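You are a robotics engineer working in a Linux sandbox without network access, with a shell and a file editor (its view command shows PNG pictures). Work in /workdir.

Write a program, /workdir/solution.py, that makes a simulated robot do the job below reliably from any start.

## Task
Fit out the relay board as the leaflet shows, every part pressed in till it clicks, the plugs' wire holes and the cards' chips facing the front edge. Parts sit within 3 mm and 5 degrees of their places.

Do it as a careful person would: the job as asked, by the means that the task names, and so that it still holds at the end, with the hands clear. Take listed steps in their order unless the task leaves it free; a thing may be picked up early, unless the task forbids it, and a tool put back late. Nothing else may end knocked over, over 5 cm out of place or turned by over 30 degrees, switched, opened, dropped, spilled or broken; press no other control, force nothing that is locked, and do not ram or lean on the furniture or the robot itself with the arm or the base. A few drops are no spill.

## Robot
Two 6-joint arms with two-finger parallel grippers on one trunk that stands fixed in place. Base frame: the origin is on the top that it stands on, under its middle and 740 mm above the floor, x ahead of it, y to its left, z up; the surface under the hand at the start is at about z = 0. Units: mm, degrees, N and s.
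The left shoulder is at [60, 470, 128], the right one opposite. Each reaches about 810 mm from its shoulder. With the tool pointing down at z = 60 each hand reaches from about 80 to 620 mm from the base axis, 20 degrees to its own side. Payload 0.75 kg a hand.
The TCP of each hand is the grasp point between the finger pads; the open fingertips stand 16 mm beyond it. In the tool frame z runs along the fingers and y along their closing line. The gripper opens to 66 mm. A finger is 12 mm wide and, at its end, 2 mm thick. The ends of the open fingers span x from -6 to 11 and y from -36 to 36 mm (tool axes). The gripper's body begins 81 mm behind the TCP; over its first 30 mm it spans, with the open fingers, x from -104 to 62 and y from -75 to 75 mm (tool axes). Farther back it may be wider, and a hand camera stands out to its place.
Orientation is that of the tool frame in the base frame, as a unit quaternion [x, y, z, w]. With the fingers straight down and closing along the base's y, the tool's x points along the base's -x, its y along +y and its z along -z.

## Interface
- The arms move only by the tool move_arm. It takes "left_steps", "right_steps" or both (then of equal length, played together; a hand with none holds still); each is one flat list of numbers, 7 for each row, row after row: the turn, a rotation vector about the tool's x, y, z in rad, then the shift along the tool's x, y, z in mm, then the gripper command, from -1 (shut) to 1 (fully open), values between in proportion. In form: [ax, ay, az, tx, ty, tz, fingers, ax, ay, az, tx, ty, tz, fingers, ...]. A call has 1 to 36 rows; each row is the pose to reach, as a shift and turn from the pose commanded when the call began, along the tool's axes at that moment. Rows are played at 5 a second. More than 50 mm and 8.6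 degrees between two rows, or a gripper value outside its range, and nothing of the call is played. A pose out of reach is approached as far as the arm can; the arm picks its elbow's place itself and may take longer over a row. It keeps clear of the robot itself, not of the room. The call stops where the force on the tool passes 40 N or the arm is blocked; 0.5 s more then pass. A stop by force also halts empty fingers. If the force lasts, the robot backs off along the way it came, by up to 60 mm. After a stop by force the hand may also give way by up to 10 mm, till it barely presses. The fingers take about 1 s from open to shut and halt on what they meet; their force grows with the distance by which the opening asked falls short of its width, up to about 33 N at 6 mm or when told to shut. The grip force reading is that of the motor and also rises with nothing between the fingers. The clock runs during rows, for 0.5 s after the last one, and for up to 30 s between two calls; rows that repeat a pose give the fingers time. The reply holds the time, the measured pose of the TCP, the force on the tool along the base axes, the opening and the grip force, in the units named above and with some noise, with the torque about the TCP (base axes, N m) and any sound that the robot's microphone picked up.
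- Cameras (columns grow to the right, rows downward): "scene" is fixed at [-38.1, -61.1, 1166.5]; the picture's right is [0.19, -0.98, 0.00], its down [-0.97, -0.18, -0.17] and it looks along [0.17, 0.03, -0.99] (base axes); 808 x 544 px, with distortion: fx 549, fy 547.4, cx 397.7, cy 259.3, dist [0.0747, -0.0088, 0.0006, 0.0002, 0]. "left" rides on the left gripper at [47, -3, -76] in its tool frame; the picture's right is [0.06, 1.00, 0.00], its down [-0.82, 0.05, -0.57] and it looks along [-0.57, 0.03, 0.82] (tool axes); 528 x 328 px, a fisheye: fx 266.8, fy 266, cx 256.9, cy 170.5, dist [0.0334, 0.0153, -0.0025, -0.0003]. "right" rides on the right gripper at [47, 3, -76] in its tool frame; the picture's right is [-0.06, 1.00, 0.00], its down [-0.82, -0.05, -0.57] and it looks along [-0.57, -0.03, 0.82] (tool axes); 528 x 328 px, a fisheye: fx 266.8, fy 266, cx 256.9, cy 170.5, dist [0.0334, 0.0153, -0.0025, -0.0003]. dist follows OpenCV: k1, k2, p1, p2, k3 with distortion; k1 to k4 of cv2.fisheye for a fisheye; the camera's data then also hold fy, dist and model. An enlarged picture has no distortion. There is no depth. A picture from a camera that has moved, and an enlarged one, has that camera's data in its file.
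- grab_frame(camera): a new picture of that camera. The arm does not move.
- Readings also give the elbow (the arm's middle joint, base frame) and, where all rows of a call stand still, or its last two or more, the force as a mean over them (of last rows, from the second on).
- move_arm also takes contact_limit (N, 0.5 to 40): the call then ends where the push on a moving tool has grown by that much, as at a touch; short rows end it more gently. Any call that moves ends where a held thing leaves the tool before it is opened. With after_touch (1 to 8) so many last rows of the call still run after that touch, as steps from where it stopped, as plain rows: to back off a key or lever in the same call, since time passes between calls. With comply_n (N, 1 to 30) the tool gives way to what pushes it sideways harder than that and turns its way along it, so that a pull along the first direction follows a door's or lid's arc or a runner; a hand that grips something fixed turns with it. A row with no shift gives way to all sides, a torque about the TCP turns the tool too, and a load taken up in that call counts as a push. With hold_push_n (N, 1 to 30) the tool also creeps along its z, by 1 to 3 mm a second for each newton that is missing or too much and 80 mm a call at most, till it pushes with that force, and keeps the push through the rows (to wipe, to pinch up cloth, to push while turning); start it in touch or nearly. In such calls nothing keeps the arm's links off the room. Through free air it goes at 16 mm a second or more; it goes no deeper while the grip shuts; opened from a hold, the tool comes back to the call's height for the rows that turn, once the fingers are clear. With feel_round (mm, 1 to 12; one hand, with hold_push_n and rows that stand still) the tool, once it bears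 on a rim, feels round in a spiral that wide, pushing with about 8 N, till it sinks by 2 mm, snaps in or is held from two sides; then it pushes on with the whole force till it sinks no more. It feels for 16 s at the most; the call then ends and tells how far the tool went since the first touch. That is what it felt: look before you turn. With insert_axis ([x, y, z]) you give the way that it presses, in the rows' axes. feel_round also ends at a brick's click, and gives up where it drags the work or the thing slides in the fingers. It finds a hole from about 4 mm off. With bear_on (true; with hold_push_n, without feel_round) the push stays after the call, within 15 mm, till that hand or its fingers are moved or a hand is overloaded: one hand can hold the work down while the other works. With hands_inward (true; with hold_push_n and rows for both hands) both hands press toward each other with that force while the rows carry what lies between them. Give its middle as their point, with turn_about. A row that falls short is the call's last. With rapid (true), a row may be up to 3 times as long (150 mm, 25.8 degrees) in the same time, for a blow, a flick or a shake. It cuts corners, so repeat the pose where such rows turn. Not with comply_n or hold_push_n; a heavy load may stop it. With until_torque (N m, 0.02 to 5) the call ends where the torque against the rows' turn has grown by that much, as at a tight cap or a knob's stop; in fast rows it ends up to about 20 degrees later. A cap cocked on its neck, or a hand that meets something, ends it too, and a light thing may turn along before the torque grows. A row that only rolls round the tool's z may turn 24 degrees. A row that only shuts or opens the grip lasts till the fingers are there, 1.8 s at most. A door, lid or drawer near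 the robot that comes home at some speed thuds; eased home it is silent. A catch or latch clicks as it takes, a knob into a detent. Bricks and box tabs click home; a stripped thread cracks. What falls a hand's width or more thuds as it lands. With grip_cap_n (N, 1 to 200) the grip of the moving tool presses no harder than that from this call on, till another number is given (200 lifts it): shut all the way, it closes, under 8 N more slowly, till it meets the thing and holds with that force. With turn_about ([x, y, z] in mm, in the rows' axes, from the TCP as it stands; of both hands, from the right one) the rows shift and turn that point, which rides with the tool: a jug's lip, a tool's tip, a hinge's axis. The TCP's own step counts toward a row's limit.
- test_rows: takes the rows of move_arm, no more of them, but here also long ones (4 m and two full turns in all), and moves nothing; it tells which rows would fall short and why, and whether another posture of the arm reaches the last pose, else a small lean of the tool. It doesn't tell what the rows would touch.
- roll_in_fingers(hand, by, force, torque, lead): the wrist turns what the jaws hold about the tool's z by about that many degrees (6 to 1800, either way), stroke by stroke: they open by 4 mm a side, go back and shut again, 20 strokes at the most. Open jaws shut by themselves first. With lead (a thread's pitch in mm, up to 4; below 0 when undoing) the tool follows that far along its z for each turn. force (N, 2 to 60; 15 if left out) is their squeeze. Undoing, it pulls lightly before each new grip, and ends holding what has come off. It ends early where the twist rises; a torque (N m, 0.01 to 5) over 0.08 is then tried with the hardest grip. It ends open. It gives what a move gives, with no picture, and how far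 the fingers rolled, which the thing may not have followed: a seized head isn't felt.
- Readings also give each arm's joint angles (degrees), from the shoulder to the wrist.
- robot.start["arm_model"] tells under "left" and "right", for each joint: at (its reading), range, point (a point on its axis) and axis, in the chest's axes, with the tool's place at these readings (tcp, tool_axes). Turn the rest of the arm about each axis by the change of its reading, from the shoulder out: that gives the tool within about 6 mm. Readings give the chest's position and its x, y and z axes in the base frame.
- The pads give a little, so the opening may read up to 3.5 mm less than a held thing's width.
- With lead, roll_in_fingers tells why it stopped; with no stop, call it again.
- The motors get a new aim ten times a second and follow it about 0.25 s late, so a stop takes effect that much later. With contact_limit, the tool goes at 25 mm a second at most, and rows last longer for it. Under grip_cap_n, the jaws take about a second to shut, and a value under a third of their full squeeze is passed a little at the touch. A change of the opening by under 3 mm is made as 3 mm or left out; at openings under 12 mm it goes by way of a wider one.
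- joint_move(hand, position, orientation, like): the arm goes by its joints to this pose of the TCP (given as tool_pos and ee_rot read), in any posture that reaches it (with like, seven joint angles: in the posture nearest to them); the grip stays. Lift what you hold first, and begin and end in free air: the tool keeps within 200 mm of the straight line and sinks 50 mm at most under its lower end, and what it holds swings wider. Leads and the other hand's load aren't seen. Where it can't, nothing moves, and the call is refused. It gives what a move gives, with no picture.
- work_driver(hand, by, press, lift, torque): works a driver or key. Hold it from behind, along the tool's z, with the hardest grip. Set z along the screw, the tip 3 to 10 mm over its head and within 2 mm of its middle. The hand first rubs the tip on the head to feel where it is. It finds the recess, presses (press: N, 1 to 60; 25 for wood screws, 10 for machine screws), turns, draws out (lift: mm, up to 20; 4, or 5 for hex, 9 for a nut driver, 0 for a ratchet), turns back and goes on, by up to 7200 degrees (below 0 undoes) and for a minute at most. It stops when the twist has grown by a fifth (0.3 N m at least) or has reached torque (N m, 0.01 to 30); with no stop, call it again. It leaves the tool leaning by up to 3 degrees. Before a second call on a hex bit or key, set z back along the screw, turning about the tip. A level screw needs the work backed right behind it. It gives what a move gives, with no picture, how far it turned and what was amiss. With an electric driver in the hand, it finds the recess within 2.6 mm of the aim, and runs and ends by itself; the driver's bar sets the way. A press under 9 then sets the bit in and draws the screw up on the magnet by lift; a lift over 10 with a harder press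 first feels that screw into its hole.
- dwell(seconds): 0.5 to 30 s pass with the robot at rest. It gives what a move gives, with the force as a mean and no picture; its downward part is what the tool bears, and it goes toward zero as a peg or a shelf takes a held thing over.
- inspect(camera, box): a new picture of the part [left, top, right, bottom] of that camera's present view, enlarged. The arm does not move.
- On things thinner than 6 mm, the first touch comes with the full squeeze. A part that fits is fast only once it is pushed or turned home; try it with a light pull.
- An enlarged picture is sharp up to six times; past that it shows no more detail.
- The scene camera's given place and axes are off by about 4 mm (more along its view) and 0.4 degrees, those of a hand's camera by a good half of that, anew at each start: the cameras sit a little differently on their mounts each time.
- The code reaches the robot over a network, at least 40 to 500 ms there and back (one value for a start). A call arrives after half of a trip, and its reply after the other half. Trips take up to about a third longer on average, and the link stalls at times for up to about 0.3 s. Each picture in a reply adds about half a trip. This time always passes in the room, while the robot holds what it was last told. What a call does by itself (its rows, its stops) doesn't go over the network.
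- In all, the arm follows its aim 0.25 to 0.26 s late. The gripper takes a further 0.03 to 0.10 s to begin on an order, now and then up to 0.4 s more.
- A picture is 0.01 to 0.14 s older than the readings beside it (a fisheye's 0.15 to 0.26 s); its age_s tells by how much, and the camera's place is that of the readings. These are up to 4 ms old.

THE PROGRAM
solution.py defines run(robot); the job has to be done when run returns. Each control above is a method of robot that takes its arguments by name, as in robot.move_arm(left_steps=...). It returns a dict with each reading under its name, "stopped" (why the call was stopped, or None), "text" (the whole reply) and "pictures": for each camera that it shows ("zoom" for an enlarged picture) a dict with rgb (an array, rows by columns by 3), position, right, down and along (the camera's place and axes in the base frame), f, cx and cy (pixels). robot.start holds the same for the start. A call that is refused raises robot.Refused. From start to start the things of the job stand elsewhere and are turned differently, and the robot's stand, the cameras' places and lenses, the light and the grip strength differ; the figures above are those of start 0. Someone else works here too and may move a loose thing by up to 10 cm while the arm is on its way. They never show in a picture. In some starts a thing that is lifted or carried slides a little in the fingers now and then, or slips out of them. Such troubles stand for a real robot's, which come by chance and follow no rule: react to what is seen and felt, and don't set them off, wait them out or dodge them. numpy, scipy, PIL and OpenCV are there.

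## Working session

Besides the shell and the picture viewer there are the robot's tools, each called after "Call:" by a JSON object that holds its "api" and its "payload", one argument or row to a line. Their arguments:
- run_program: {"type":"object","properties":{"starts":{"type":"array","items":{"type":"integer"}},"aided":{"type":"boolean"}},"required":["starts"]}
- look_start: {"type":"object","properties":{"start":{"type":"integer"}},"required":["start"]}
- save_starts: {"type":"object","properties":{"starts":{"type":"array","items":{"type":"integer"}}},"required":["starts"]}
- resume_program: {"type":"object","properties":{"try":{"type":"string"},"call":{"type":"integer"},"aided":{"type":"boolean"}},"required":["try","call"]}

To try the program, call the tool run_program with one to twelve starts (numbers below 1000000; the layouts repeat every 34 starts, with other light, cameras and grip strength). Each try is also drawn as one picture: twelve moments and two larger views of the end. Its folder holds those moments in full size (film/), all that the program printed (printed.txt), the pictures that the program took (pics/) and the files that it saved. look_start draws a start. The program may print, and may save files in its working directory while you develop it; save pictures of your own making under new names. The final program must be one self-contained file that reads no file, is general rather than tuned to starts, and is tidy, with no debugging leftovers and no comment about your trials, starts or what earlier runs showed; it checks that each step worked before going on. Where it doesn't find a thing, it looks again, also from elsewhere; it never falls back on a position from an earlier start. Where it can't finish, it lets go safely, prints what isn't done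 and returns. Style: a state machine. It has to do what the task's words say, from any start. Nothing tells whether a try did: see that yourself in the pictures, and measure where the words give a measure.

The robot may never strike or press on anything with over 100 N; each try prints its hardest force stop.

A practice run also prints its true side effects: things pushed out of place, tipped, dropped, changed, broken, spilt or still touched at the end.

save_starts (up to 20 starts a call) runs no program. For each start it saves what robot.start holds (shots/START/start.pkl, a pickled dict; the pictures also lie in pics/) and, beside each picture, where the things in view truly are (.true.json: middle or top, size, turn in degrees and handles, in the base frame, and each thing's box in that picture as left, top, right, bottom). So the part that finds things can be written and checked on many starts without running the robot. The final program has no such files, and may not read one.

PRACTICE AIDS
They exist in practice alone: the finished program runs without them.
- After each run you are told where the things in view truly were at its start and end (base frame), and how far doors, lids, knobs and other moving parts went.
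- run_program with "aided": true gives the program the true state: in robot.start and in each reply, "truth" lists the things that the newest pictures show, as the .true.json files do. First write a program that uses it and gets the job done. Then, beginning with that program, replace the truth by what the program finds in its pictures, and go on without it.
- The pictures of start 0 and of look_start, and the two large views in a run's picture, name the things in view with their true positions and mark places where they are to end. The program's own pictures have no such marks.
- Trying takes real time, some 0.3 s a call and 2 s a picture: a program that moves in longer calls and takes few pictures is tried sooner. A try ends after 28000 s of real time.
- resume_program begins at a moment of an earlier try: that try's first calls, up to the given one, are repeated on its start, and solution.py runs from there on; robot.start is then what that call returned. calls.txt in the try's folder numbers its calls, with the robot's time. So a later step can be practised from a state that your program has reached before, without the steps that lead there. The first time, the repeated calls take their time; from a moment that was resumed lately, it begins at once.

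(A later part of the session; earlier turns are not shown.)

```bash
cd /workdir; cat src/d_arm.py; cat dev/build.py; cat dev/mk.sh; cat dev/exp.py
```

```text
# ---------------------------------------------------------------- the arms

UPPER_ARM, FOREARM, HAND_LENGTH = (59.55, 0.0, 300.0), 300.0, 199.8
JOINT_RANGE = np.array([(-150, 150), (-100, 66), (14, 172), (-125, 125), (14, 121), (-170, 170)], float)
STIFFNESS = np.array([1.15, 5.0, 5.0, 1.2, 2.0, 0.3])  # N m for each degree that a joint is held off its command
FULL_OPENING = 66.0
FINGERTIP = np.array([3.0, 0.0, 16.1])
HAND_BODY = (box((-104, -35), 50, (-135, -81)), box((25, 60), 20, (-95, -68)),
             box(50, 150, (-110, -76)), box(84, 90, (-235, -105)))
ROBOT_BODY = [pillar(-10, 0, 28, 900), pillar(0, 0, 50, 55), pillar(0, 0, 34, 105)] + [
    corners for y in (470, -470) for corners in (pillar(60, y, 109, 13, 8), pillar(60, y, 74, 105), pillar(60, y, 55, 200),
                                                 box((-145, -20), (y - 53, y + 53), (0, 115)))]
BASE_PLATES = [pillar(60, y, 114, 13, 8) for y in (470, -470)]
BASE_GUARDS = [pillar(60, y, 104, 66) for y in (470, -470)]
ERROR_SPREAD = (1, 1, 1, 3, 3, 3) + (2, 2, 3, 0.3, 0.3, 0.3) + (1, 1, 3, 0.2, 0.2, 0.2)
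TIP_SHAPE = np.array([(-1.6, -0.1, 16.1), (8.4, -0.1, 16.1), (-1.6, 2.2, 16.1), (8.4, 2.2, 16.1),
                      (-7.8, 0.6, -13.9), (14.6, 0.6, -13.9), (-7.8, 14.2, -13.9), (14.6, 14.2, -13.9)])


def fingers(opening, margin=0.0, heights=(0, 30, 60, 85), across=(-1, 1), through=(0, 1)):
    """Points round each of the two fingers in the tool frame, margin wider than they are."""
    one = FINGERTIP + np.array([(a * (5.6 + 0.33 * h + margin), opening / 2 + b * (2.0 + 0.42 * h + margin), -h)
                                for h in heights for a in across for b in through])
    return [one, one * [1, -1, 1]]


@functools.lru_cache(None)
def finger_points(opening, margin):
    heights = (0, 5, 10, 16, 23, 31, 40, 50, 61, 72, 84)
    return np.vstack(fingers(opening, margin, heights, (-1, -0.35, 0.35, 1), (0, 0.5, 1)))


class Stopped(Exception):
    """A move ended early or could not be made."""


class FellShort(Stopped):
    """The robot went only part of the way, to keep clear of itself."""


class Arm:
    """One arm, steered by its joint readings.

    errors holds the joints' zero errors, the camera mount's and the shoulder's. Each joint rests short of
    its command by a sag and, against the way it last moved, by friction; both are learnt as it goes."""

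    def __init__(self, robot, name):
        self.robot, self.name = robot, name
        self.side = 1 if name == "left" else -1
        self.shoulder = shift(60, 470 * self.side, 128)
        self.errors, self.unstand = np.zeros(len(ERROR_SPREAD)), np.eye(4)
        self.take(robot.start)
        self.mount = inverse(self.read_pose) @ given_pose(robot.start["pictures"][name])
        self.lens = View(robot.start["pictures"][name], np.eye(4))
        self.command, self.aim, self.drag = self.read_pose, self.joints, np.zeros(6)
        self.lags = np.array([(0, 0.2), (-0.4, 0.7), (0, 0.33), (0, 0.28), (0, 0.25), (0, 0.2)])
        self.doubts = np.tile(np.diag([0.1, 0.01]), (6, 1, 1))
        self.opening, self.sounds, self.barred, self.anchored = FULL_OPENING, [], [], False

    def take(self, reply):
        self.reply = reply
        rotation = Rotation.from_quat(reply[self.name + "_ee_rot"]).as_matrix()
        self.read_pose = pose_of(reply[self.name + "_tool_pos"], rotation)
        self.joints = self.joints_for(self.read_pose)
        self.width = float(reply[self.name + "_width"])
        self.push = float(reply[self.name + "_contact_force"][2])

    def forward(self, q):
        return (self.shoulder @ turn_z(q[0]) @ turn_y(q[1]) @ shift(*UPPER_ARM) @ turn_y(q[2] - 90)
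                @ shift(FOREARM) @ turn_x(q[3]) @ turn_y(q[4]) @ turn_x(q[5]) @ shift(HAND_LENGTH) @ turn_y(90))

    def joints_for(self, pose):
        x, y, z = pose[:3, 3] - HAND_LENGTH * pose[:3, 2] - self.shoulder[:3, 3]
        upper, crank = math.hypot(*UPPER_ARM), math.atan2(UPPER_ARM[0], UPPER_ARM[2])
        cosine = (x * x + y * y + z * z - upper ** 2 - FOREARM ** 2) / (2 * upper * FOREARM)
        bend = math.acos(max(-1.0, min(1.0, cosine)))
        lean = math.atan2(math.hypot(x, y), z) - math.atan2(FOREARM * math.sin(bend), upper + FOREARM * math.cos(bend))
        waist, shoulder, elbow = np.degrees([math.atan2(y, x), lean - crank, bend + crank])
        w = turn_y(90 - shoulder - elbow) @ turn_z(-waist) @ pose @ turn_y(-90)
        wrist = math.atan2(w[1, 0], -w[2, 0]), math.acos(max(-1.0, min(1.0, w[0, 0]))), math.atan2(w[0, 1], w[0, 2])
        return np.r_[waist, shoulder, elbow, np.degrees(wrist)]

    def stand(self, errors):
        """What the shoulder's error does to a pose."""
        return self.shoulder @ nudge(errors[12:]) @ inverse(self.shoulder)

    def true_pose(self, q, errors=None):
        errors = self.errors if errors is None else errors
        return self.stand(errors) @ self.forward(q + errors[:6])

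    def camera_pose(self, q, errors=None):
        errors = self.errors if errors is None else errors
        return self.true_pose(q, errors) @ self.mount @ nudge(errors[6:12])

    @property
    def pose(self):
        return self.true_pose(self.joints)

    def solve(self, pose, spare=2.0):
        """The joint readings at which the tool truly has this pose, or None with less than spare to their ends."""
        q = self.joints_for(self.unstand @ pose) - self.errors[:6]
        return q if ((q > JOINT_RANGE[:, 0] + spare) & (q < JOINT_RANGE[:, 1] - spare)).all() else None

    def intrusion(self, q, opening):
        """How deep the fingers would stand in the space round the arm's base that the robot keeps them out of."""
        points = carry(self.forward(q), finger_points(round(opening), 0.5))
        x, y, z = (points[points[:, 2] < 72] - self.shoulder[:3, 3] * [1, 1, 0]).T
        return (105 + 0.12 * z - np.hypot(x, y)).max(initial=0)

    def lag_factors(self):
        """What each joint's sag and friction count for at present; the shoulder's grow with its load."""
        factors = np.c_[np.ones(6), self.drag]
        factors[1] *= gap(self.forward(self.aim), self.shoulder) / 500
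        return factors

    def learn(self):
        """Corrects the lags by where the arm has come to rest in free air."""
        for joint, factors in enumerate(self.lag_factors()):
            doubt = self.doubts[joint] + np.diag([0.003, 0.0005])
            gain = doubt @ factors / (factors @ doubt @ factors + 0.001 + 0.1 * (1 - abs(self.drag[joint])))
            self.lags[joint] += gain * np.clip(self.aim[joint] - self.joints[joint], -1, 1)
            self.doubts[joint] = doubt - np.outer(gain, factors @ doubt)
        self.lags = self.lags.clip((-2, 0.05), (2, 1.2))

    def command_for(self, q):
        return self.forward(q + (self.lags * self.lag_factors()).sum(1))

    def rows(self, steps):
        """Steps as the robot takes them; a turn that grows past half a circle goes on growing."""
        steps = np.array(steps, float)
        for before, step in zip(steps, steps[1:]):
            if np.linalg.norm(step[3:] - before[3:]) > 180:
                step[3:] *= 1 - 360 / np.linalg.norm(step[3:])
        grip = 2 * self.opening / FULL_OPENING - 1
        return {self.name + "_steps": [float(v) for step in steps for v in (*np.radians(step[3:]), *step[:3], grip)]}

    def send(self, steps, **options):
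        """One call of rows; gives why it stopped, after which the arm holds where it is."""
        self.take(self.robot.move_arm(**self.rows(steps), **options))
        self.sounds += re.findall("snap|pop", " ".join(re.findall("heard:.*", self.reply["text"])))
        if self.reply["stopped"]:
            self.lose_track()
        return self.reply["stopped"]

    @property
    def latched(self):
        return self.sounds[-1:] == ["snap"]

    def passes(self, path, onward):
        """Whether the robot lets the arm take this path and the short one after it."""
        picks = np.unique(np.linspace(0, len(path) - 1, 36 - len(onward)).round().astype(int))
        steps = [step_of(inverse(self.command) @ self.forward(q)) for q in [path[i] for i in picks] + onward]
        try:
            reply = self.robot.test_rows(**self.rows(steps))
        except self.robot.Refused:
            return False
        note('test', len(path), reply['text'][-160:]) if 'short' in reply['text'] else 0  # note
        return "fall short" not in reply["text"]

    def play(self, path, opening=None):
        """Runs through joint readings, one row each."""
        self.opening = self.opening if opening is None else min(opening, FULL_OPENING)
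        commands = []
        for q in path:
            self.drag = np.clip(self.drag + (q - self.aim) / 0.15, -1, 1)
            self.doubts[:, 0, 0] += 0.001 * np.abs(q - self.aim).max()
            self.aim = q
            last = commands[-1] if commands else self.command
            step = step_of(inverse(last) @ self.command_for(q))
            count = int(max(np.linalg.norm(step[:3]) / 49, np.linalg.norm(step[3:]) / 8.5)) + 1
            commands += [last @ nudge(step * (k + 1) / count) for k in range(count)]
        while commands:
            steps = (step_of(inverse(self.command) @ command) for command in commands[:36])
            steps = list(itertools.takewhile(lambda step: np.linalg.norm(step[3:]) < 170, steps))
            if self.send(steps):
                raise Stopped(self.reply["stopped"])
            shortfalls = re.findall(r"short by ([\d.]+) mm and ([\d.]+) degrees", self.reply["text"])
            if any(float(distance) > 1 or float(angle) > 5 for distance, angle in shortfalls):
                self.lose_track()
                raise FellShort("the arm fell short")
            self.command, commands = commands[len(steps) - 1], commands[len(steps):]

    def open_to(self, opening):
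        if abs(min(opening, FULL_OPENING) - self.opening) > 1:
            self.play([self.aim] * 2, opening)

    def lose_track(self):
        """Takes the command to be that which would hold the arm where it is."""
        self.aim, self.drag, self.anchored = self.joints, np.zeros(6), False
        self.command = self.command_for(self.joints)

    def aim_to_push(self, pose, point, force):
        """The aim that holds the tool at a pose while a point of it pushes straight down with this force."""
        q = self.solve(pose, -5)
        if q is None:
            raise Stopped("out of reach")
        heights = np.array([carry(self.forward(q + turn), point)[2] for turn in (np.zeros(6), *np.eye(6) * 0.01)])
        levers = (heights[0] - heights[1:]) / math.radians(0.01) / 1000
        return q + force * levers / STIFFNESS

    def relax(self, force=0.0):
        """Leaves the hand where it is, with no more push than the joints' friction can hold."""
        self.aim, self.drag = self.aim_to_push(self.pose, FINGERTIP, force), np.zeros(6)
        self.play([self.aim] * 3)

    def glide(self, path, opening=None):
        """Runs a path through free air, eases out at its end and lets the arm come to rest."""
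        before, end = ([self.aim] + path)[-2:]
        self.play(path[:-1] + [end + share * (before - end) for share in (0.45, 0.17, 0.04, 0, 0, 0)], opening)
        if self.anchored:
            self.learn()

    def straight(self, poses, pace=40.0):
        """The path straight through these poses, at up to pace mm a row."""
        path = [self.aim]
        for pose in poses:
            end = self.solve(pose, 0)
            leg = None if end is None else self.line(path[-1], end, pace)
            if leg is None:
                raise Stopped("out of reach")
            path += leg
        return path[1:]

    def feel_in(self, width):
        """Feels round for the hole under what the hand holds; tells whether it came to bear on something."""
        down = -self.pose[2, :3]
        if self.send(np.zeros((10, 6)), hold_push_n=11, feel_round=width, insert_axis=down.tolist()):
            return True
        return self.touch_down(12, 3)

    def touch_down(self, depth, force):
        """Goes down by up to this depth till it meets something; tells whether it did."""
        steps = np.outer(np.linspace(0, depth, 7 + depth // 15)[1:], np.r_[-self.pose[2, :3], 0, 0, 0])
        stopped = self.send(steps, contact_limit=force)
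        self.lose_track()
        return bool(stopped)

    def anchor(self):
        """Gives the arm its command outright, so that later steps start from a known one."""
        command = self.command_for(self.aim)
        try:
            self.take(self.robot.joint_move(hand=self.name, position=command[:3, 3].tolist(),
                                            orientation=Rotation.from_matrix(command[:3, :3]).as_quat().tolist(),
                                            like=list(self.reply[self.name + "_joint angles"])))
            self.command, self.anchored = command, True
        except self.robot.Refused:
            pass

    def line(self, start, end, pace=40.0):
        """Joint readings along the straight way between two of them, or None if it leaves the arm's reach."""
        a, b = self.true_pose(start), self.true_pose(end)
        swing = np.linalg.norm(step_of(inverse(a) @ b)[3:])
        swing = max(swing, abs(end[5] - start[5] - end[0] + start[0]))
        count = int(max(np.linalg.norm(b[:3, 3] - a[:3, 3]) / pace, swing / 7.0)) + 1
        path = []
        for share in np.arange(1, count) / count:
            pose = self.true_pose(start + share * (end - start))
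            pose[:3, 3] = a[:3, 3] + share * (b[:3, 3] - a[:3, 3])
            path.append(self.solve(pose, 1))
        if any(q is None for q in path):
            return None
        path.append(end)
        return path if np.abs(np.diff([start] + path, axis=0)).max() < 30 else None

    def swing(self, start, end, pace=40.0):
        """Joint readings on the way between two of them with all joints turning evenly."""
        poses = [self.forward(q) for q in np.linspace(start, end, 5)]
        steps = np.array([step_of(inverse(a) @ b) for a, b in zip(poses, poses[1:])])
        rows = np.maximum(np.linalg.norm(steps[:, :3], axis=1) / pace, np.linalg.norm(steps[:, 3:], axis=1) / 7.0)
        return list(np.linspace(start, end, int(max(4 * rows.max(), np.abs(end - start).max() / 10)) + 2)[1:])

    def raised(self, q, height, reach=(0, 1000)):
        """The posture with the tool at least this high, drawn in or out as far as that needs."""
        pose = self.true_pose(q)
        outward = (pose - self.shoulder)[:2, 3]
        radius = np.linalg.norm(outward)
        wanted = float(np.clip(radius, *reach))
        if pose[2, 3] >= height and wanted == radius:
            return q
        for change in (0, -10, 10, -25, 25, -50, 50, -90):
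            moved = outward * ((wanted + change) / radius - 1)
            found = self.solve(shift(*moved, max(height - pose[2, 3], 0)) @ pose)
            if found is not None:
                return found
        return None

    def look_at(self, corners, border=6):
        """An enlarged picture of these points."""
        self.lens.pose = self.camera_pose(self.joints)
        pixels = self.lens.project(corners)
        return self.look((pixels.min(0) + pixels.max(0)) / 2, max(np.ptp(pixels, axis=0).max() / 2 + border, 44))

    def look(self, middle=None, half=None):
        """A picture of the hand camera at rest: all of it, or the square of this half size about a pixel."""
        for _ in range(3):
            if middle is None:
                picture = self.robot.grab_frame(camera=self.name)["pictures"][self.name]
            else:
                half = int(min(half, 163))
                u, v = np.clip(middle, half, (527 - half, 327 - half)).astype(int)
                square = [int(u - half), int(v - half), int(u + half), int(v + half)]
                picture = self.robot.inspect(camera=self.name, box=square)["pictures"]["zoom"]
            lens = given_pose(picture)
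            before, self.joints = self.forward(self.joints), self.joints_for(lens @ inverse(self.mount))
            if np.linalg.norm((self.forward(self.joints) - before)[:3, 3]) < 0.6:
                break
        tool = self.pose
        blinds = [carry(tool @ shift(z=1), finger) for finger in fingers(self.width - 1, 1.0)]
        view = View(picture, self.camera_pose(self.joints), blinds)
        view.joints, view.tool = self.joints, tool
        return view


def facing(point, yaw, tilt, back=0.0):
    """The tool pose that points at a place from back mm away; a tilt below zero lowers the camera's side."""
    return shift(*point) @ turn_z(yaw) @ turn_y(tilt) @ DOWN @ shift(z=-back)


def measure_fingertips(view, opening):
    """The edges of both fingertips, in the tool frame, or None where they do not fit."""
    one = TIP_SHAPE + [0, opening / 2, 0]
    tips = [Solid(one, BLACK), Solid(one * [1, -1, 1], BLACK)]
    view.blind[:] = 0

    def find(pose, reach):
        points, normals, colours = view.outline(tips, pose, 6)
        low = points[:, 2] > -8
        return view.seek(points[low], normals[low], pose, reach, colours[low])

    pose, fit = fit_edges(view, find, lambda x: view.tool @ shift(*x), (3, 3, 4), (24, 14, 8, 4, 3))
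    note('tips', fit, step_of(inverse(view.tool) @ pose))
    return find(pose, 3) if fit > 0.6 else None


def calibrate(arms, board, sights):
    """Fits the arms' errors and the board's pose to the pictures of the board and of the fingertips."""
    count = len(ERROR_SPREAD)

    def unpack(x):
        return (shift(x[0], x[1], BOARD_TOP) @ turn_z(x[2]),
                {arm: x[3 + i * count:3 + (i + 1) * count] for i, arm in enumerate(arms)})

    def misses(x):
        pose, errors = unpack(x)
        for arm, view, _, _ in sights:
            view.pose = arm.camera_pose(view.joints, errors[arm])
        return np.concatenate([edges.misses(view, arm.true_pose(view.joints, errors[arm]) if on_hand else pose)
                               for arm, view, edges, on_hand in sights])

    x = np.r_[board[:2, 3], heading(board[:, 0]), np.concatenate([arm.errors for arm in arms])]
    for noise in (10.0, 1.5):
        x = robust_fit(misses, (1e4, 1e4, 1e3) + ERROR_SPREAD * len(arms), noise, x, 2)
    board, errors = unpack(x)
    for arm in arms:
        arm.errors, arm.unstand = errors[arm], inverse(arm.stand(errors[arm]))
    return board, float(np.median(np.abs(misses(x))))
import glob,sys,re
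def core(upto='z'):
    return '\n\n'.join(open(f).read() for f in sorted(glob.glob('/workdir/src/*.py')) if f.split('/')[-1][0]<=upto)
def final():
    return '\n'.join(l for l in core().split('\n') if not (l.strip().startswith('note(') or l.endswith('# note')))
if __name__=='__main__':
    t=core() if sys.argv[1:] else final()
    for f in sys.argv[1:]: t+='\n\n'+open(f).read()
    compile(t,'s','exec')
    open('/workdir/solution.py','w').write(t)
#!/bin/bash
cd /workdir/dev; python build.py rec.py "$@"
SUBSETS={}
_finish=Job.finish
def finish(self):
    if not self.held and not self.tries['look']:
        self.tries['look']+=1;_state['tag']='end'
        arm=self.arms[0];P=carry(self.board,(75.5,82,20))
        if self.visit(arm,(facing(P,yaw,-15,130) for yaw in (0,-20,-40,-60))) is not None: arm.look_at(box(40,100,44)+P,0)
    return _finish(self)
Job.finish=finish
```

```bash
cd /workdir; sed -n 225,330p src/h_job.py
```

```text
            self.follow_up([Survey(self.overview(), self.fixtures())], dismissed)
        self.tries["stock"] += 1
        note('missing', [k.name for k in self.missing()])
        return self.take_stock if self.missing() and self.tries["stock"] < 2 else self.salvage

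    def viewpoints(self, arm, place, part, taken):
        """Poses from which to see a part, unlike those taken: its ends if it lies, else its corners."""
        outward = heading(place - arm.shoulder[:3, 3])
        if part is None:
            angles = [(turn + outward, tilt) for tilt in (-15, 8) for turn in (0, 60, -60, 120, -120, 180)]
        else:
            axis = heading(part.pose[:, 0 if abs(part.pose[2, 2]) > 0.9 else 2])
            turns = (40, 140, -40, -140) if abs(part.pose[2, 2]) > 0.9 else (18, -162, -25, 155, 50, -130, -50, 130)
            angles = [(axis + turn, tilt) for tilt in (-24, -10) for turn in turns]
            angles += [(outward + turn, 10) for turn in (0, 90, -90)]
        angles += [(outward + turn, tilt) for tilt in (-30, -42) for turn in (0, 35, -35)]
        for yaw, tilt in angles:
            for back in (95, 130):
                pose = facing(place, yaw, tilt, back)
                eye = carry(pose, arm.mount[:3, 3])
                if all(np.linalg.norm(eye - other) > 55 for other in taken):
                    yield pose

    def examine(self, place):
        """Looks at a place from several sides till it is sure what lies there; keeps and gives that part."""
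        arms = sorted(self.arms, key=lambda arm: np.linalg.norm(place - arm.shoulder[:3, 3]) + 80 * (arm in self.parked))
        best, best_rating, readings, taken, blanks = None, 0.0, [], [], 0
        while len(taken) < 7 and blanks < 3:
            arm = next((arm for arm in arms if self.visit(arm, self.viewpoints(arm, place, best, taken)) is not None), None)
            if arm is None:
                break
            view = arm.look_at(box(64, 64, 44) + place, 0)
            taken.append(view.pose[:3, 3])
            readings = Reader(view, place).read(self.wanted(), [part for part in readings[:3] if part.cover > 0.6])
            rating = rate(readings)
            note('read', place, f'{rating:.2f}', [(p.kind.name, int(p.score), round(p.fit, 2), round(p.cover, 2)) for p in readings[:2]])
            blanks += rating < 0.1 and best is None
            if rating > max(best_rating, 0.1):
                best, best_rating, place = readings[0], rating, readings[0].middle
            if rating >= 1:
                break
        if best_rating < 0.4:
            return None
        best.fresh, best.rating = True, best_rating
        self.loose = [part for part in self.loose if np.linalg.norm(part.middle - best.middle) > 12] + [best]
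        alike = [part for part in self.loose if part.kind is best.kind]
        if len(alike) > self.wanted()[best.kind]:
            self.loose.remove(min(alike, key=lambda part: (part.rating, part is best, gap(part.pose, best.pose))))
        note('found', best.kind.name, best.middle, best.pose[:3, 2], heading(best.pose[:, 1]))
        return best if best in self.loose else None

    def search(self):
        """The part is not where it was thought to be: looks at that place, then round it."""
        place = self.part.middle * [1, 1, 0] + [0, 0, 12]
        self.loose = [part for part in self.loose if part is not self.part]
        kind, dismissed = KINDS[self.part.kind.name], []
        arm = min(self.arms, key=lambda arm: np.linalg.norm(place - arm.shoulder[:3, 3]))
        for offset in ((0, 0), (90, 0), (-90, 0), (0, 130), (0, -130)):
            survey = self.survey(arm, place + [*offset, 0], 0, 5)
            if survey is not None:
                self.follow_up([survey], dismissed)
            if kind not in self.missing():
                return self.choose
        return self.salvage

    def salvage(self):
        """Looks on the board for a missing part, and plans to move it to the table however it lies there."""
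        if not self.missing() or self.tries["salvage"] >= 8:
            return self.choose
        view = self.overview(self.frame)
        view.pose = self.bare.pose
        for part in self.loose + list(self.mounted.values()):
            view.paint(view.blind, carry(part.pose, box(*part.kind.size[:2] + 4, (0, part.kind.size[2] + 2))), 1)
        found = find_fallen(self.bare, view, self.board)
        note('fallen', found and (found[0][:2, 3], heading(found[0][:, 0]), found[1]))
        if found is None:
            return self.choose
        self.tries["salvage"] += 1
        pose, (depth, width) = found
        floor = -self.furniture.over(carry(pose, surface_points(box(depth - 8, width - 8, (0, 0)), 3)))
        for rise in (0, 7, 14):
            lump = Solid(box(depth, width, (0, floor + rise + 20)), BLACK)
            self.part = Part(Kind(next(iter(self.missing())).name, [lump], 19, grips=(0, 3, None)), pose, fallen=True)
            self.move = self.plan(Planner.carry_on)
            if self.move is not None:
                note('PLAN salvage', floor, rise, self.move.arm.name, f'{self.move.cost:.1f}', self.move.span, self.move.twist, self.move.hold[:3, 2])
                self.loose.append(self.part)
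                return self.approach
        return self.choose

    # ------------------------------------------------------------ one part at a time

    def choose(self):
        """Takes the next empty socket in the leaflet's order and plans the next move toward filling it."""
        todo = [socket for socket in SOCKETS if socket.name not in self.mounted and self.tries[socket.name] < 20]
        todo = only(todo, self.tries)  # note
        if not todo:
            return self.finish
        self.socket = todo[0]
        self.tries[self.socket.name] += 1
        seat = self.board @ self.socket.seat()
        parts = sorted((part for part in self.loose if part.kind.name == self.socket.takes),
                       key=lambda part: (not part.upright, gap(part.pose, seat)))
        if not parts:
            self.tries[self.socket.name] += 4
            return self.take_stock
```

```bash
cd /workdir; ls runs | tail -5; grep -n "STOPPED\|STATE" runs/024_start162/log.txt | tail -60 | cut -c1-220; cat tmp/k1.py
```

```text
023_start165
023_start166
023_start167
023_start168
024_start162
1419:[3279 5236] STOPPED <run_path>.FellShort: the arm fell short
1420:[3279 5236] STATE recover
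1422:[3280 5236] STOPPED <run_path>.FellShort: the arm fell short
1423:[3280 5236] STATE recover
1425:[3281 5237] STOPPED <run_path>.FellShort: the arm fell short
1426:[3281 5237] STATE recover
1428:[3282 5238] STOPPED <run_path>.FellShort: the arm fell short
1429:[3282 5238] STATE recover
1431:[3283 5239] STOPPED <run_path>.FellShort: the arm fell short
1432:[3283 5239] STATE recover
1434:[3284 5240] STOPPED <run_path>.FellShort: the arm fell short
1435:[3284 5240] STATE recover
1437:[3285 5241] STOPPED <run_path>.FellShort: the arm fell short
1438:[3285 5241] STATE recover
1440:[3286 5242] STOPPED <run_path>.FellShort: the arm fell short
1441:[3286 5242] STATE recover
1443:[3287 5243] STOPPED <run_path>.FellShort: the arm fell short
1444:[3287 5243] STATE recover
1446:[3288 5244] STOPPED <run_path>.FellShort: the arm fell short
1447:[3288 5244] STATE recover
1449:[3289 5245] STOPPED <run_path>.FellShort: the arm fell short
1450:[3289 5245] STATE recover
1452:[3290 5246] STOPPED <run_path>.FellShort: the arm fell short
1453:[3290 5246] STATE recover
1455:[3291 5247] STOPPED <run_path>.FellShort: the arm fell short
1456:[3291 5247] STATE recover
1458:[3292 5248] STOPPED <run_path>.FellShort: the arm fell short
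1459:[3292 5248] STATE recover
1461:[3293 5248] STOPPED <run_path>.FellShort: the arm fell short
1462:[3293 5248] STATE recover
1464:[3294 5249] STOPPED <run_path>.FellShort: the arm fell short
1465:[3294 5249] STATE recover
1467:[3295 5250] STOPPED <run_path>.FellShort: the arm fell short
1468:[3295 5250] STATE recover
1470:[3296 5251] STOPPED <run_path>.FellShort: the arm fell short
1471:[3296 5251] STATE recover
1473:[3297 5252] STOPPED <run_path>.FellShort: the arm fell short
1474:[3297 5252] STATE recover
1476:[3298 5253] STOPPED <run_path>.FellShort: the arm fell short
1477:[3298 5253] STATE recover
1479:[3299 5254] STOPPED <run_path>.FellShort: the arm fell short
1480:[3299 5254] STATE recover
1482:[3300 5255] STOPPED <run_path>.FellShort: the arm fell short
1483:[3300 5255] STATE recover
1485:[3301 5256] STOPPED <run_path>.FellShort: the arm fell short
1486:[3301 5256] STATE recover
1488:[3302 5257] STOPPED <run_path>.FellShort: the arm fell short
1489:[3302 5257] STATE recover
1491:[3303 5258] STOPPED <run_path>.FellShort: the arm fell short
1492:[3303 5258] STATE recover
1494:[3304 5258] STOPPED <run_path>.FellShort: the arm fell short
1495:[3304 5258] STATE recover
1497:[3305 5259] STOPPED <run_path>.FellShort: the arm fell short
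1498:[3305 5259] STATE recover
1500:[3306 5260] STOPPED <run_path>.FellShort: the arm fell short
1501:[3306 5260] STATE recover
1502:[3306 5260] STATE finish
1504:[3308 5262] STOPPED <run_path>.FellShort: the arm fell short
1505:[3308 5262] STATE recover
1506:[3308 5262] STATE finish
import sys,pickle,numpy as np
np.set_printoptions(precision=2,suppress=True,linewidth=220)
def recs(run):
    f=open(f'/workdir/runs/{run}/rec.pkl','rb')
    while True:
        try: yield pickle.load(f)
        except EOFError: return
run=sys.argv[1];a,b=int(sys.argv[2]),int(sys.argv[3])
for r in recs(run):
    if r['kind']=='call' and a<=r['n']<=b:
        k=r['k'];h='left' if any('left' in str(x) for x in list(k)+[k.get('hand','')]) else 'right'
        print(r['n'],r['name'],{x:y for x,y in k.items() if 'steps' not in x and r['name']=='move_arm'})
        if h+'_steps' in k:
            s=np.array(k[h+'_steps']).reshape(-1,7);s[:,:3]=np.degrees(s[:,:3]);print('   first',s[0],'last',s[-1],len(s))
        R=r['r']
        if h+'_tool_pos' in R: print('   ',R['clock'],R[h+'_tool_pos'],R[h+'_contact_force'],R[h+'_width'],R[h+'_grip_force'],R[h+'_joint angles'])
        odd=[l for l in R.get('text','').split('\n') if l and not l.startswith(('clock','left_','right_','chest','left joints','right joints'))]
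        if odd: print('   T:',' | '.join(odd)[:400])
    if r['kind']=='play' and a<=r['n']<=b: print('    play cmd',r['cmd'],'q',r['q'])
```

```bash
cd /workdir; cat src/f_room.py src/g_plan.py
```

```text
# ---------------------------------------------------------------- what stands in the way

LEAFLET_WIDTH, LEAFLET_LENGTH = 424.0, 325.0
TALLEST_PART = 46.0


def leaflet_points(pose, us, ws):
    """Points of the leaning sheet, u to the left along its foot and w up its slope."""
    u, w = np.meshgrid(us, ws)
    return carry(pose, np.dstack([w * 0.5, u, w * 0.866]))


def find_leaflet(view):
    """The pose of the leaflet's foot, found by its two rows of green pictures, and how well they match."""
    us, ws = np.arange(-440.0, 441, 5), np.arange(0.0, 235, 5)
    u, w = np.meshgrid(us[abs(us) <= 230], ws)
    model = np.zeros(u.shape, np.float32)
    for row, inks in ((68, (0.5, 0.5, 0.8, 1.0)), (196, (1.0, 0.6, 0.6, 0.7))):
        for column, ink in zip((154, 52, -50, -152), inks):
            model[(abs(u - column) < 36) & (abs(w - row) < 20)] = ink
    model = cv2.GaussianBlur(model, (0, 0), 1.0)
    best = (None, -1.0)
    for x, yaw in itertools.product(range(370, 620, 7), range(-15, 16, 3)):
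        points = leaflet_points(shift(x) @ turn_z(yaw), us, ws)
        features = tint(view.resample(points))
        green = features[..., 1] - features[..., 0]
        green = (green - np.median(green)).clip(0, 0.15) * view.shows(points)
        scores = cv2.matchTemplate(green, model, cv2.TM_CCOEFF_NORMED)[0]
        if scores.max() > best[1]:
            best = (shift(x) @ turn_z(yaw) @ shift(y=us[scores.argmax()] + 230), scores.max())
    return best


def surface_points(corners, spacing):
    """Points all over the box round these corners."""
    low, high = corners.min(0), corners.max(0)
    axes = [np.linspace(a, b, int((b - a) / spacing) + 2) for a, b in zip(low, high)]
    points = np.array(list(itertools.product(*axes)))
    return points[((points == low) | (points == high)).any(1)]


BODY_POINTS = np.vstack([surface_points(corners, 14) for corners in HAND_BODY[:3]] + [surface_points(HAND_BODY[3], 28)])


class Room:
    """A map of the height of everything on the table."""
    CELL, XS, YS = 2.0, (-200, 800), (-850, 850)

    def __init__(self, heights=None):
        self.heights = np.zeros((500, 850), np.float32) if heights is None else heights.copy()
        self.widened = {}

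    def cells(self, points):
        return (points[..., :2] - (self.XS[0], self.YS[0])) / self.CELL

    def add(self, corners):
        """Stands a prism on the table, as wide and as high as these corners."""
        ring = cv2.convexHull(np.rint(self.cells(corners)[:, ::-1] * 8).astype(np.int32))
        mask = cv2.fillConvexPoly(np.zeros(self.heights.shape, np.uint8), ring, 1, shift=3) > 0
        self.heights[mask] = np.maximum(self.heights[mask], corners[:, 2].max())
        self.widened = {}

    def at(self, chart, points):
        rows, columns = np.moveaxis(np.rint(self.cells(points)).astype(int), -1, 0)
        return chart[rows.clip(0, 499), columns.clip(0, 849)]

    def over(self, points, radius=0):
        """How far the lowest of the points lies above all that stands within a radius of it."""
        if radius not in self.widened:
            size = 2 * int(radius / self.CELL) + 1
            self.widened[radius] = cv2.dilate(self.heights, cv2.getStructuringElement(cv2.MORPH_ELLIPSE, (size, size)))
        return (points[..., 2] - self.at(self.widened[radius], points)).min()

    def free(self, tool, points, side=14, below=10):
        """Whether the hand's body and these points of the hand have that much air at this pose."""
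        return all(self.over(carry(tool, some), side) >= below for some in (points, BODY_POINTS))

    def grip_gap(self, tool, span):
        """How far each finger may stand off a part this wide as the hand goes in or out, or None."""
        poses = (tool, tool @ shift(z=-20), tool @ shift(z=-45), shift(z=20) @ tool)
        for gap, margin in ((6.0, 2.5), (4.0, 1.5), (2.5, 0.5)):
            points = finger_points(round(min(span + 2 * gap, FULL_OPENING)), margin)
            if all(self.over(carry(pose, points)) > -2 for pose in poses):
                return gap if all(self.over(carry(pose, BODY_POINTS), 8) >= 5 for pose in poses) else None
        return None

    def routes(self, arm, start, goal, points):
        """Clear ways between two postures: first the straight and low ones, then ways round."""
        ends = [arm.true_pose(q) for q in (start, goal)]

        def clear(pose):
            return (self.free(pose, points) or any(near(pose, end) for end in ends)
                    or min(gap(pose, end) for end in ends) < 60 and self.free(pose, points, 6, 5))

        def leg(join, a, b):
            fine = [] if a is b else join(a, b, 20)
            if not fine:
                return fine
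            coarse_first = fine[len(fine) // 2::4] + fine
            return join(a, b) if all(clear(arm.true_pose(q)) for q in coarse_first) else None

        levels = []
        for height in (0, 110, 140, 190, 250, 310):
            a, b = arm.raised(start, height), arm.raised(goal, height)
            if a is None or b is None or levels and a is levels[-1][1] and b is levels[-1][2]:
                continue
            up, down = leg(arm.line, start, a), leg(arm.line, b, goal)
            if up is not None and down is not None:
                levels.append((up, a, b, down))
                for join in (arm.line, arm.swing):
                    across = leg(join, a, b)
                    if across is not None:
                        yield up + across + down or [goal]
        rng = np.random.default_rng(0)
        for attempt in range(150 * bool(levels)):
            up, a, b, down = levels[attempt % len(levels)]
            via = a + (b - a) * rng.uniform(0.2, 0.8) + rng.normal(0, (12, 15, 15, 15, 15, 25)) * (0.5 + attempt / 100)
            via = via.clip(JOINT_RANGE[:, 0] + 5, JOINT_RANGE[:, 1] - 5)
            if arm.true_pose(via)[2, 2] < -0.5 and self.free(arm.true_pose(via), points):
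                out = leg(arm.swing, a, via)
                back = out and leg(arm.swing, via, b)
                if back:
                    yield up + out + back + down


def near(pose, end):
    """Whether a pose is that of a route's end, or no more than a rise from it."""
    return gap(pose, end) < 12 and pose[2, 3] > end[2, 3] - 1 and np.abs(pose - end)[:3, :3].max() < 0.06


def labels(rgb):
    """Where a map of the table shows a small patch that is lighter than its ground and has print on it."""
    level = np.log(cv2.GaussianBlur(rgb[..., 2], (0, 0), 0.6).astype(np.float32) + 12)
    paper = cv2.morphologyEx(level, cv2.MORPH_CLOSE, np.ones((5, 5), np.uint8))
    light = cv2.morphologyEx(paper, cv2.MORPH_TOPHAT, cv2.getStructuringElement(cv2.MORPH_ELLIPSE, (25, 25)))
    return cv2.blur(paper - level, (7, 7)) * (np.minimum(light, 0.2) + 0.03) > 0.005


class Survey:
    """The spots where a wide picture of the table shows that parts may lie."""
    CELL = 1.5

    def __init__(self, view, hidden):
        for corners in hidden:
            view.paint(view.blind, corners, 1)
        self.eye = view.pose[:3, 3]
        (x, y), radius = self.eye[:2].clip((0, -660), (640, 660)), 1.4 * self.eye[2]
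        grid = level_grid((max(x - radius, -40), min(x + radius, 680)), (max(y - radius, -700), min(y + radius, 700)),
                          11.0, self.CELL)
        shown = view.shows(grid) & (np.hypot(grid[..., 0] - x, grid[..., 1] - y) < radius)
        rgb = view.resample(grid) * shown[..., None]
        shade_of = shades(rgb)
        self.spots = []
        for shade in set(SHADE.values()):
            if shade == PLAIN:
                mask = labels(rgb) & (cv2.dilate(shade_of, np.ones((9, 9))) == PLAIN)
            else:
                mask = (shade_of == shade) & shown
            for cells in patches(mask, 3):
                area, length = len(cells) * self.CELL ** 2, np.ptp(cells, axis=0).max() * self.CELL
                if {DARK: 300, PLAIN: 120}.get(shade, 70) < area < 4000 and length < 95:
                    self.spots.append((shade, grid[tuple(cells.T)].mean(0, float), self.eye))


def find_fallen(bare, view, board):
    """The pose and size of the largest patch on the board that a picture of it bare does not show, or None."""
    grid = carry(board, level_grid((-112, 113), (-169, 170), 12, 1.0)).astype(np.float32)
    before, after = (tint(cv2.GaussianBlur(picture.resample(grid), (0, 0), 1.0)) for picture in (bare, view))
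    change = np.linalg.norm(after - before, axis=-1) + 2 * np.maximum(after[..., 3] - before[..., 3], 0)
    mask = cv2.morphologyEx(((change > 0.3) & view.shows(grid)).astype(np.uint8), cv2.MORPH_OPEN, np.ones((4, 4)))
    dump(kind='fallen', bare=bare.rgb, now=view.rgb, pose=bare.pose, focal=bare.focal, centre=bare.centre, blind=view.blind, board=board)  # note
    cells = max(patches(mask, 5), key=len, default=())
    if len(cells) < 100:
        return None
    (x, y), size, yaw = cv2.minAreaRect(grid[tuple(cells.T)][:, :2].copy())
    return shift(x, y, BOARD_TOP) @ turn_z(yaw + 90 * (size[0] > size[1])), np.sort(size)
# ---------------------------------------------------------------- planning

STAND_OFF, LIFT = 76.0, 62.0
EASY_REACH, DETOUR_COST = 580.0, 5.0
STEEPEST = math.cos(math.radians(58))
SMALL_TILTS, LARGE_TILTS = (0, -8, 8, -16, 16, -24, 24), (-55, -51, -42, -33, 31, 36, 39)


@dataclass
class Move:
    """Which arm takes a part, by which hold (the tool's pose in the part's frame), and where it puts it.

    With a twist the hand meets the part askew by that angle, and the pads turn it as they shut."""
    arm: Arm
    hold: np.ndarray
    span: float
    cost: float
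    target: np.ndarray = None
    inserts: bool = False
    twist: float = 0.0
    misses: int = 0

    def take(self, part):
        """The tool's pose as it grips the part."""
        return part.turned(self.twist).pose @ self.hold

    @property
    def breadth(self):
        """How much room the part needs between the open fingers."""
        twist = math.radians(self.twist)
        return self.span / math.cos(twist) + 20 * abs(math.tan(twist))


def holds(part, tilts, slides=(0,)):
    """The holds on a resting part: closing along each of its level axes, tilted about that axis.

    A slide of 1 or -1 takes the part by one end."""
    kind, body = part.kind, carry(part.pose, part.kind.body)
    lying_card = kind.lean != 90 and not part.upright
    centre = carry(part.pose, UP * 18) if lying_card else (body.min(0) + body.max(0)) / 2
    if not lying_card:
        centre[:2] = carry(part.pose, (kind.body.min(0) + kind.body.max(0)) / 2)[:2]
    top = centre[2] + 1 if lying_card else body[:, 2].max()
    for axis, span in enumerate(np.ptp(kind.body, axis=0)):
        if abs(part.pose[2, axis]) > 0.15 or kind.grips[axis] is None:
            continue
        if axis == 2:
            centre[:2], span = part.middle[:2], kind.size[2]
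        across = np.cross(part.pose[:3, axis], UP)
        for turn, tilt, slide in itertools.product((-90, 90), tilts, (0,) if lying_card else slides):
            x, y, _ = centre + across * slide * (np.ptp(body @ across) / 2 - 5)
            slant = math.radians(tilt)
            tip = max(top - kind.bite, 0.3 if lying_card else 2.0) + 5.6 * abs(math.sin(slant))
            middle = (top + tip) / 2
            tool = facing((x, y, middle), heading(part.pose[:, axis]) + turn, tilt, (tip - middle) / math.cos(slant))
            cost = abs(tilt) / 12 + 2 * abs(slide) + kind.grips[axis]
            yield inverse(part.pose) @ tool @ shift(*-FINGERTIP), span, cost


def suits(hold, rest):
    """Whether a part in this hold can be put on a bare table in this rest."""
    tool = rest @ hold
    return tool[2, 2] < -STEEPEST and abs(tool[2, 1]) < 0.12 and carry(tool, BODY_POINTS)[:, 2].min() > 8


class Planner:
    """Finds the next move that brings a part nearer to its socket."""

    def __init__(self, arms, room, part, seat, rng):
        self.arms, self.room, self.part, self.rng = arms, room, part, rng
        kind = part.kind
        self.fits = []
        for hold, span, cost in holds(Part(kind, kind.rests[0]), SMALL_TILTS):
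            cost += 10 * (kind.by_ends and abs(hold[0, 1]) > 0.5)
            for arm, target in itertools.product(arms, [seat] + [seat @ turn_z(180)] * (not kind.keyed)):
                effort = self.effort(arm, target @ hold, span)
                if effort is not None:
                    far = max(gap(target, arm.shoulder) - EASY_REACH, 0) / 6
                    self.fits.append(Move(arm, hold, span, cost + 2 * effort + far, target, True))
        self.fits.sort(key=lambda move: move.cost)
        good = {move.arm for move in self.fits if move.cost < self.fits[0].cost + DETOUR_COST}
        self.inserters = [arm for arm in arms if arm in good] or arms

    def effort(self, arm, tool, span):
        """How awkward it is to grip or let go at this pose, or None where it cannot be done."""
        q = arm.solve(tool, 5)
        if q is None or any(np.abs(q - barred).max() < 4 for barred in arm.barred):
            return None
        finger_gap = self.room.grip_gap(tool, span)
        if finger_gap is None:
            return None
        for away, opening in ((shift(z=LIFT) @ tool, round(span)), (tool @ shift(z=-STAND_OFF), FULL_OPENING)):
            if (arm.solve(away, 4) is None or self.room.over(carry(away, finger_points(opening, 2.5))) < 3
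                    or self.room.over(carry(away, BODY_POINTS), 8) < 5):
                return None
        cramped = np.maximum(20 - np.minimum(q - JOINT_RANGE[:, 0], JOINT_RANGE[:, 1] - q), 0).sum() / 15
        close = np.clip(18 - self.room.over(carry(tool, BODY_POINTS), 16), 0, 20) / 4
        stretched = max(50 - q[2], 0) / 10
        return cramped + close + stretched + (6 - finger_gap) * 1.5 + 1.5 * arm.intrusion(q, span + 2 * finger_gap)

    def insertion(self, part):
        """The best move from this pose straight into the socket, or None."""
        best = None
        for move in self.fits if part.upright else ():
            if best is not None and move.cost >= best.cost:
                break
            effort = self.effort(move.arm, part.pose @ move.hold, move.span)
            if effort is not None and (best is None or move.cost + effort < best.cost):
                best = replace(move, cost=move.cost + effort)
        return best

    def pickups(self, part, tilts, slides=(0,), twists=(0,)):
        for twist, arm in itertools.product(twists, self.arms):
            for hold, span, cost in holds(part, tilts, slides):
                move = Move(arm, hold, span, cost + abs(twist) / 3, twist=twist)
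                effort = self.effort(arm, move.take(part), move.breadth) if move.breadth < FULL_OPENING - 6 else None
                if effort is not None:
                    yield replace(move, cost=move.cost + effort)

    def righting(self, part):
        """A hold by which a lying part could be stood up from this pose, or None."""
        steep = [move for move in self.pickups(part, LARGE_TILTS) if suits(move.hold, part.kind.rests[0])]
        return min(steep, key=lambda move: move.cost, default=None)

    def spots(self, arm, onward):
        """Free places that the arm can reach, and one of the onward arms too; the handiest first."""
        grid = level_grid((60, 440), (-480, 481), 0, 20).reshape(-1, 3).astype(float)
        space = self.room.CELL * cv2.distanceTransform((self.room.heights == 0).astype(np.uint8), cv2.DIST_L2, 3)
        space = self.room.at(space, grid)
        reaches = [np.min([np.linalg.norm((grid - a.shoulder[:3, 3])[:, :2], axis=1) for a in arms], 0)
                   for arms in ([arm], onward)]
        cost = (np.maximum(75 - space, 0) / 20 + np.linalg.norm(grid - self.part.middle, axis=1) / 250
                + sum(np.maximum(abs(reach - 350) - 110, 0) / 50 for reach in reaches) + self.rng.random(len(grid)))
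        usable = (space > np.linalg.norm(self.part.kind.size[:2]) / 2 + 8) & (np.max(reaches, 0) < 690)
        return grid[usable][np.argsort(cost[usable])][:70]

    def staging(self, pickups, rests, onward, then):
        """The best of the pickups that sets the part down in one of these rests where then finds a next move."""
        found = []
        for arm in self.arms:
            ways = [(move, rest) for move in pickups for rest in rests if move.arm is arm and suits(move.hold, rest)]
            ways = sorted(ways, key=lambda way: way[0].cost)[:10]
            for rank, spot in enumerate(self.spots(arm, onward) if ways else ()):
                if len(found) >= 12:
                    break
                for yaw, (move, rest) in itertools.product(np.arange(0, 360, 30) + 30 * self.rng.random(), ways):
                    target = shift(*spot) @ turn_z(yaw) @ rest
                    effort = self.effort(arm, target @ move.hold, move.span)
                    following = None if effort is None else then(Part(self.part.kind, target))
                    if following is not None:
                        found.append(replace(move, cost=move.cost + effort + following.cost + rank / 20, target=target))
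        return min(found, key=lambda move: move.cost, default=None)

    def plain_pickup(self, part):
        return min(self.pickups(part, (0,)), key=lambda move: move.cost, default=None)

    def all_pickups(self):
        """The ways of picking the part up: by its middle; if those are awkward, by an end; at last askew."""
        found = []
        for bound, slides, twists in ((0, (0,), (0,)), (7, (-1, 1), (0,)), (14, (0,), (-12, 12, -24, 24, -35, 35))):
            if all(move.cost > bound for move in found):
                found += self.pickups(self.part, SMALL_TILTS + LARGE_TILTS, slides, twists)
        return found

    def carry_on(self, pickups=None):
        """The best move that puts the part down again, by one of these ways of picking it up or by any."""
        pickups = pickups or self.all_pickups()
        rests = self.part.kind.rests
        return (self.staging(pickups, rests[:1], self.inserters, self.insertion)
                or (None if self.part.upright else self.staging(pickups, rests[:1], self.arms, self.plain_pickup)
                    or self.staging(pickups, rests[1:], self.arms, self.righting))
                or self.staging(pickups, rests, self.arms, self.plain_pickup))

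    def next_move(self):
        """The move into the socket, or one that sets the part down where it can be taken much better."""
        direct = self.insertion(self.part)
        if direct is None or direct.cost < self.fits[0].cost + DETOUR_COST:
            return direct or self.carry_on()
        staged = self.staging(self.all_pickups(), self.part.kind.rests[:1], self.inserters, self.insertion)
        return staged if staged is not None and staged.cost + DETOUR_COST < direct.cost else direct
```

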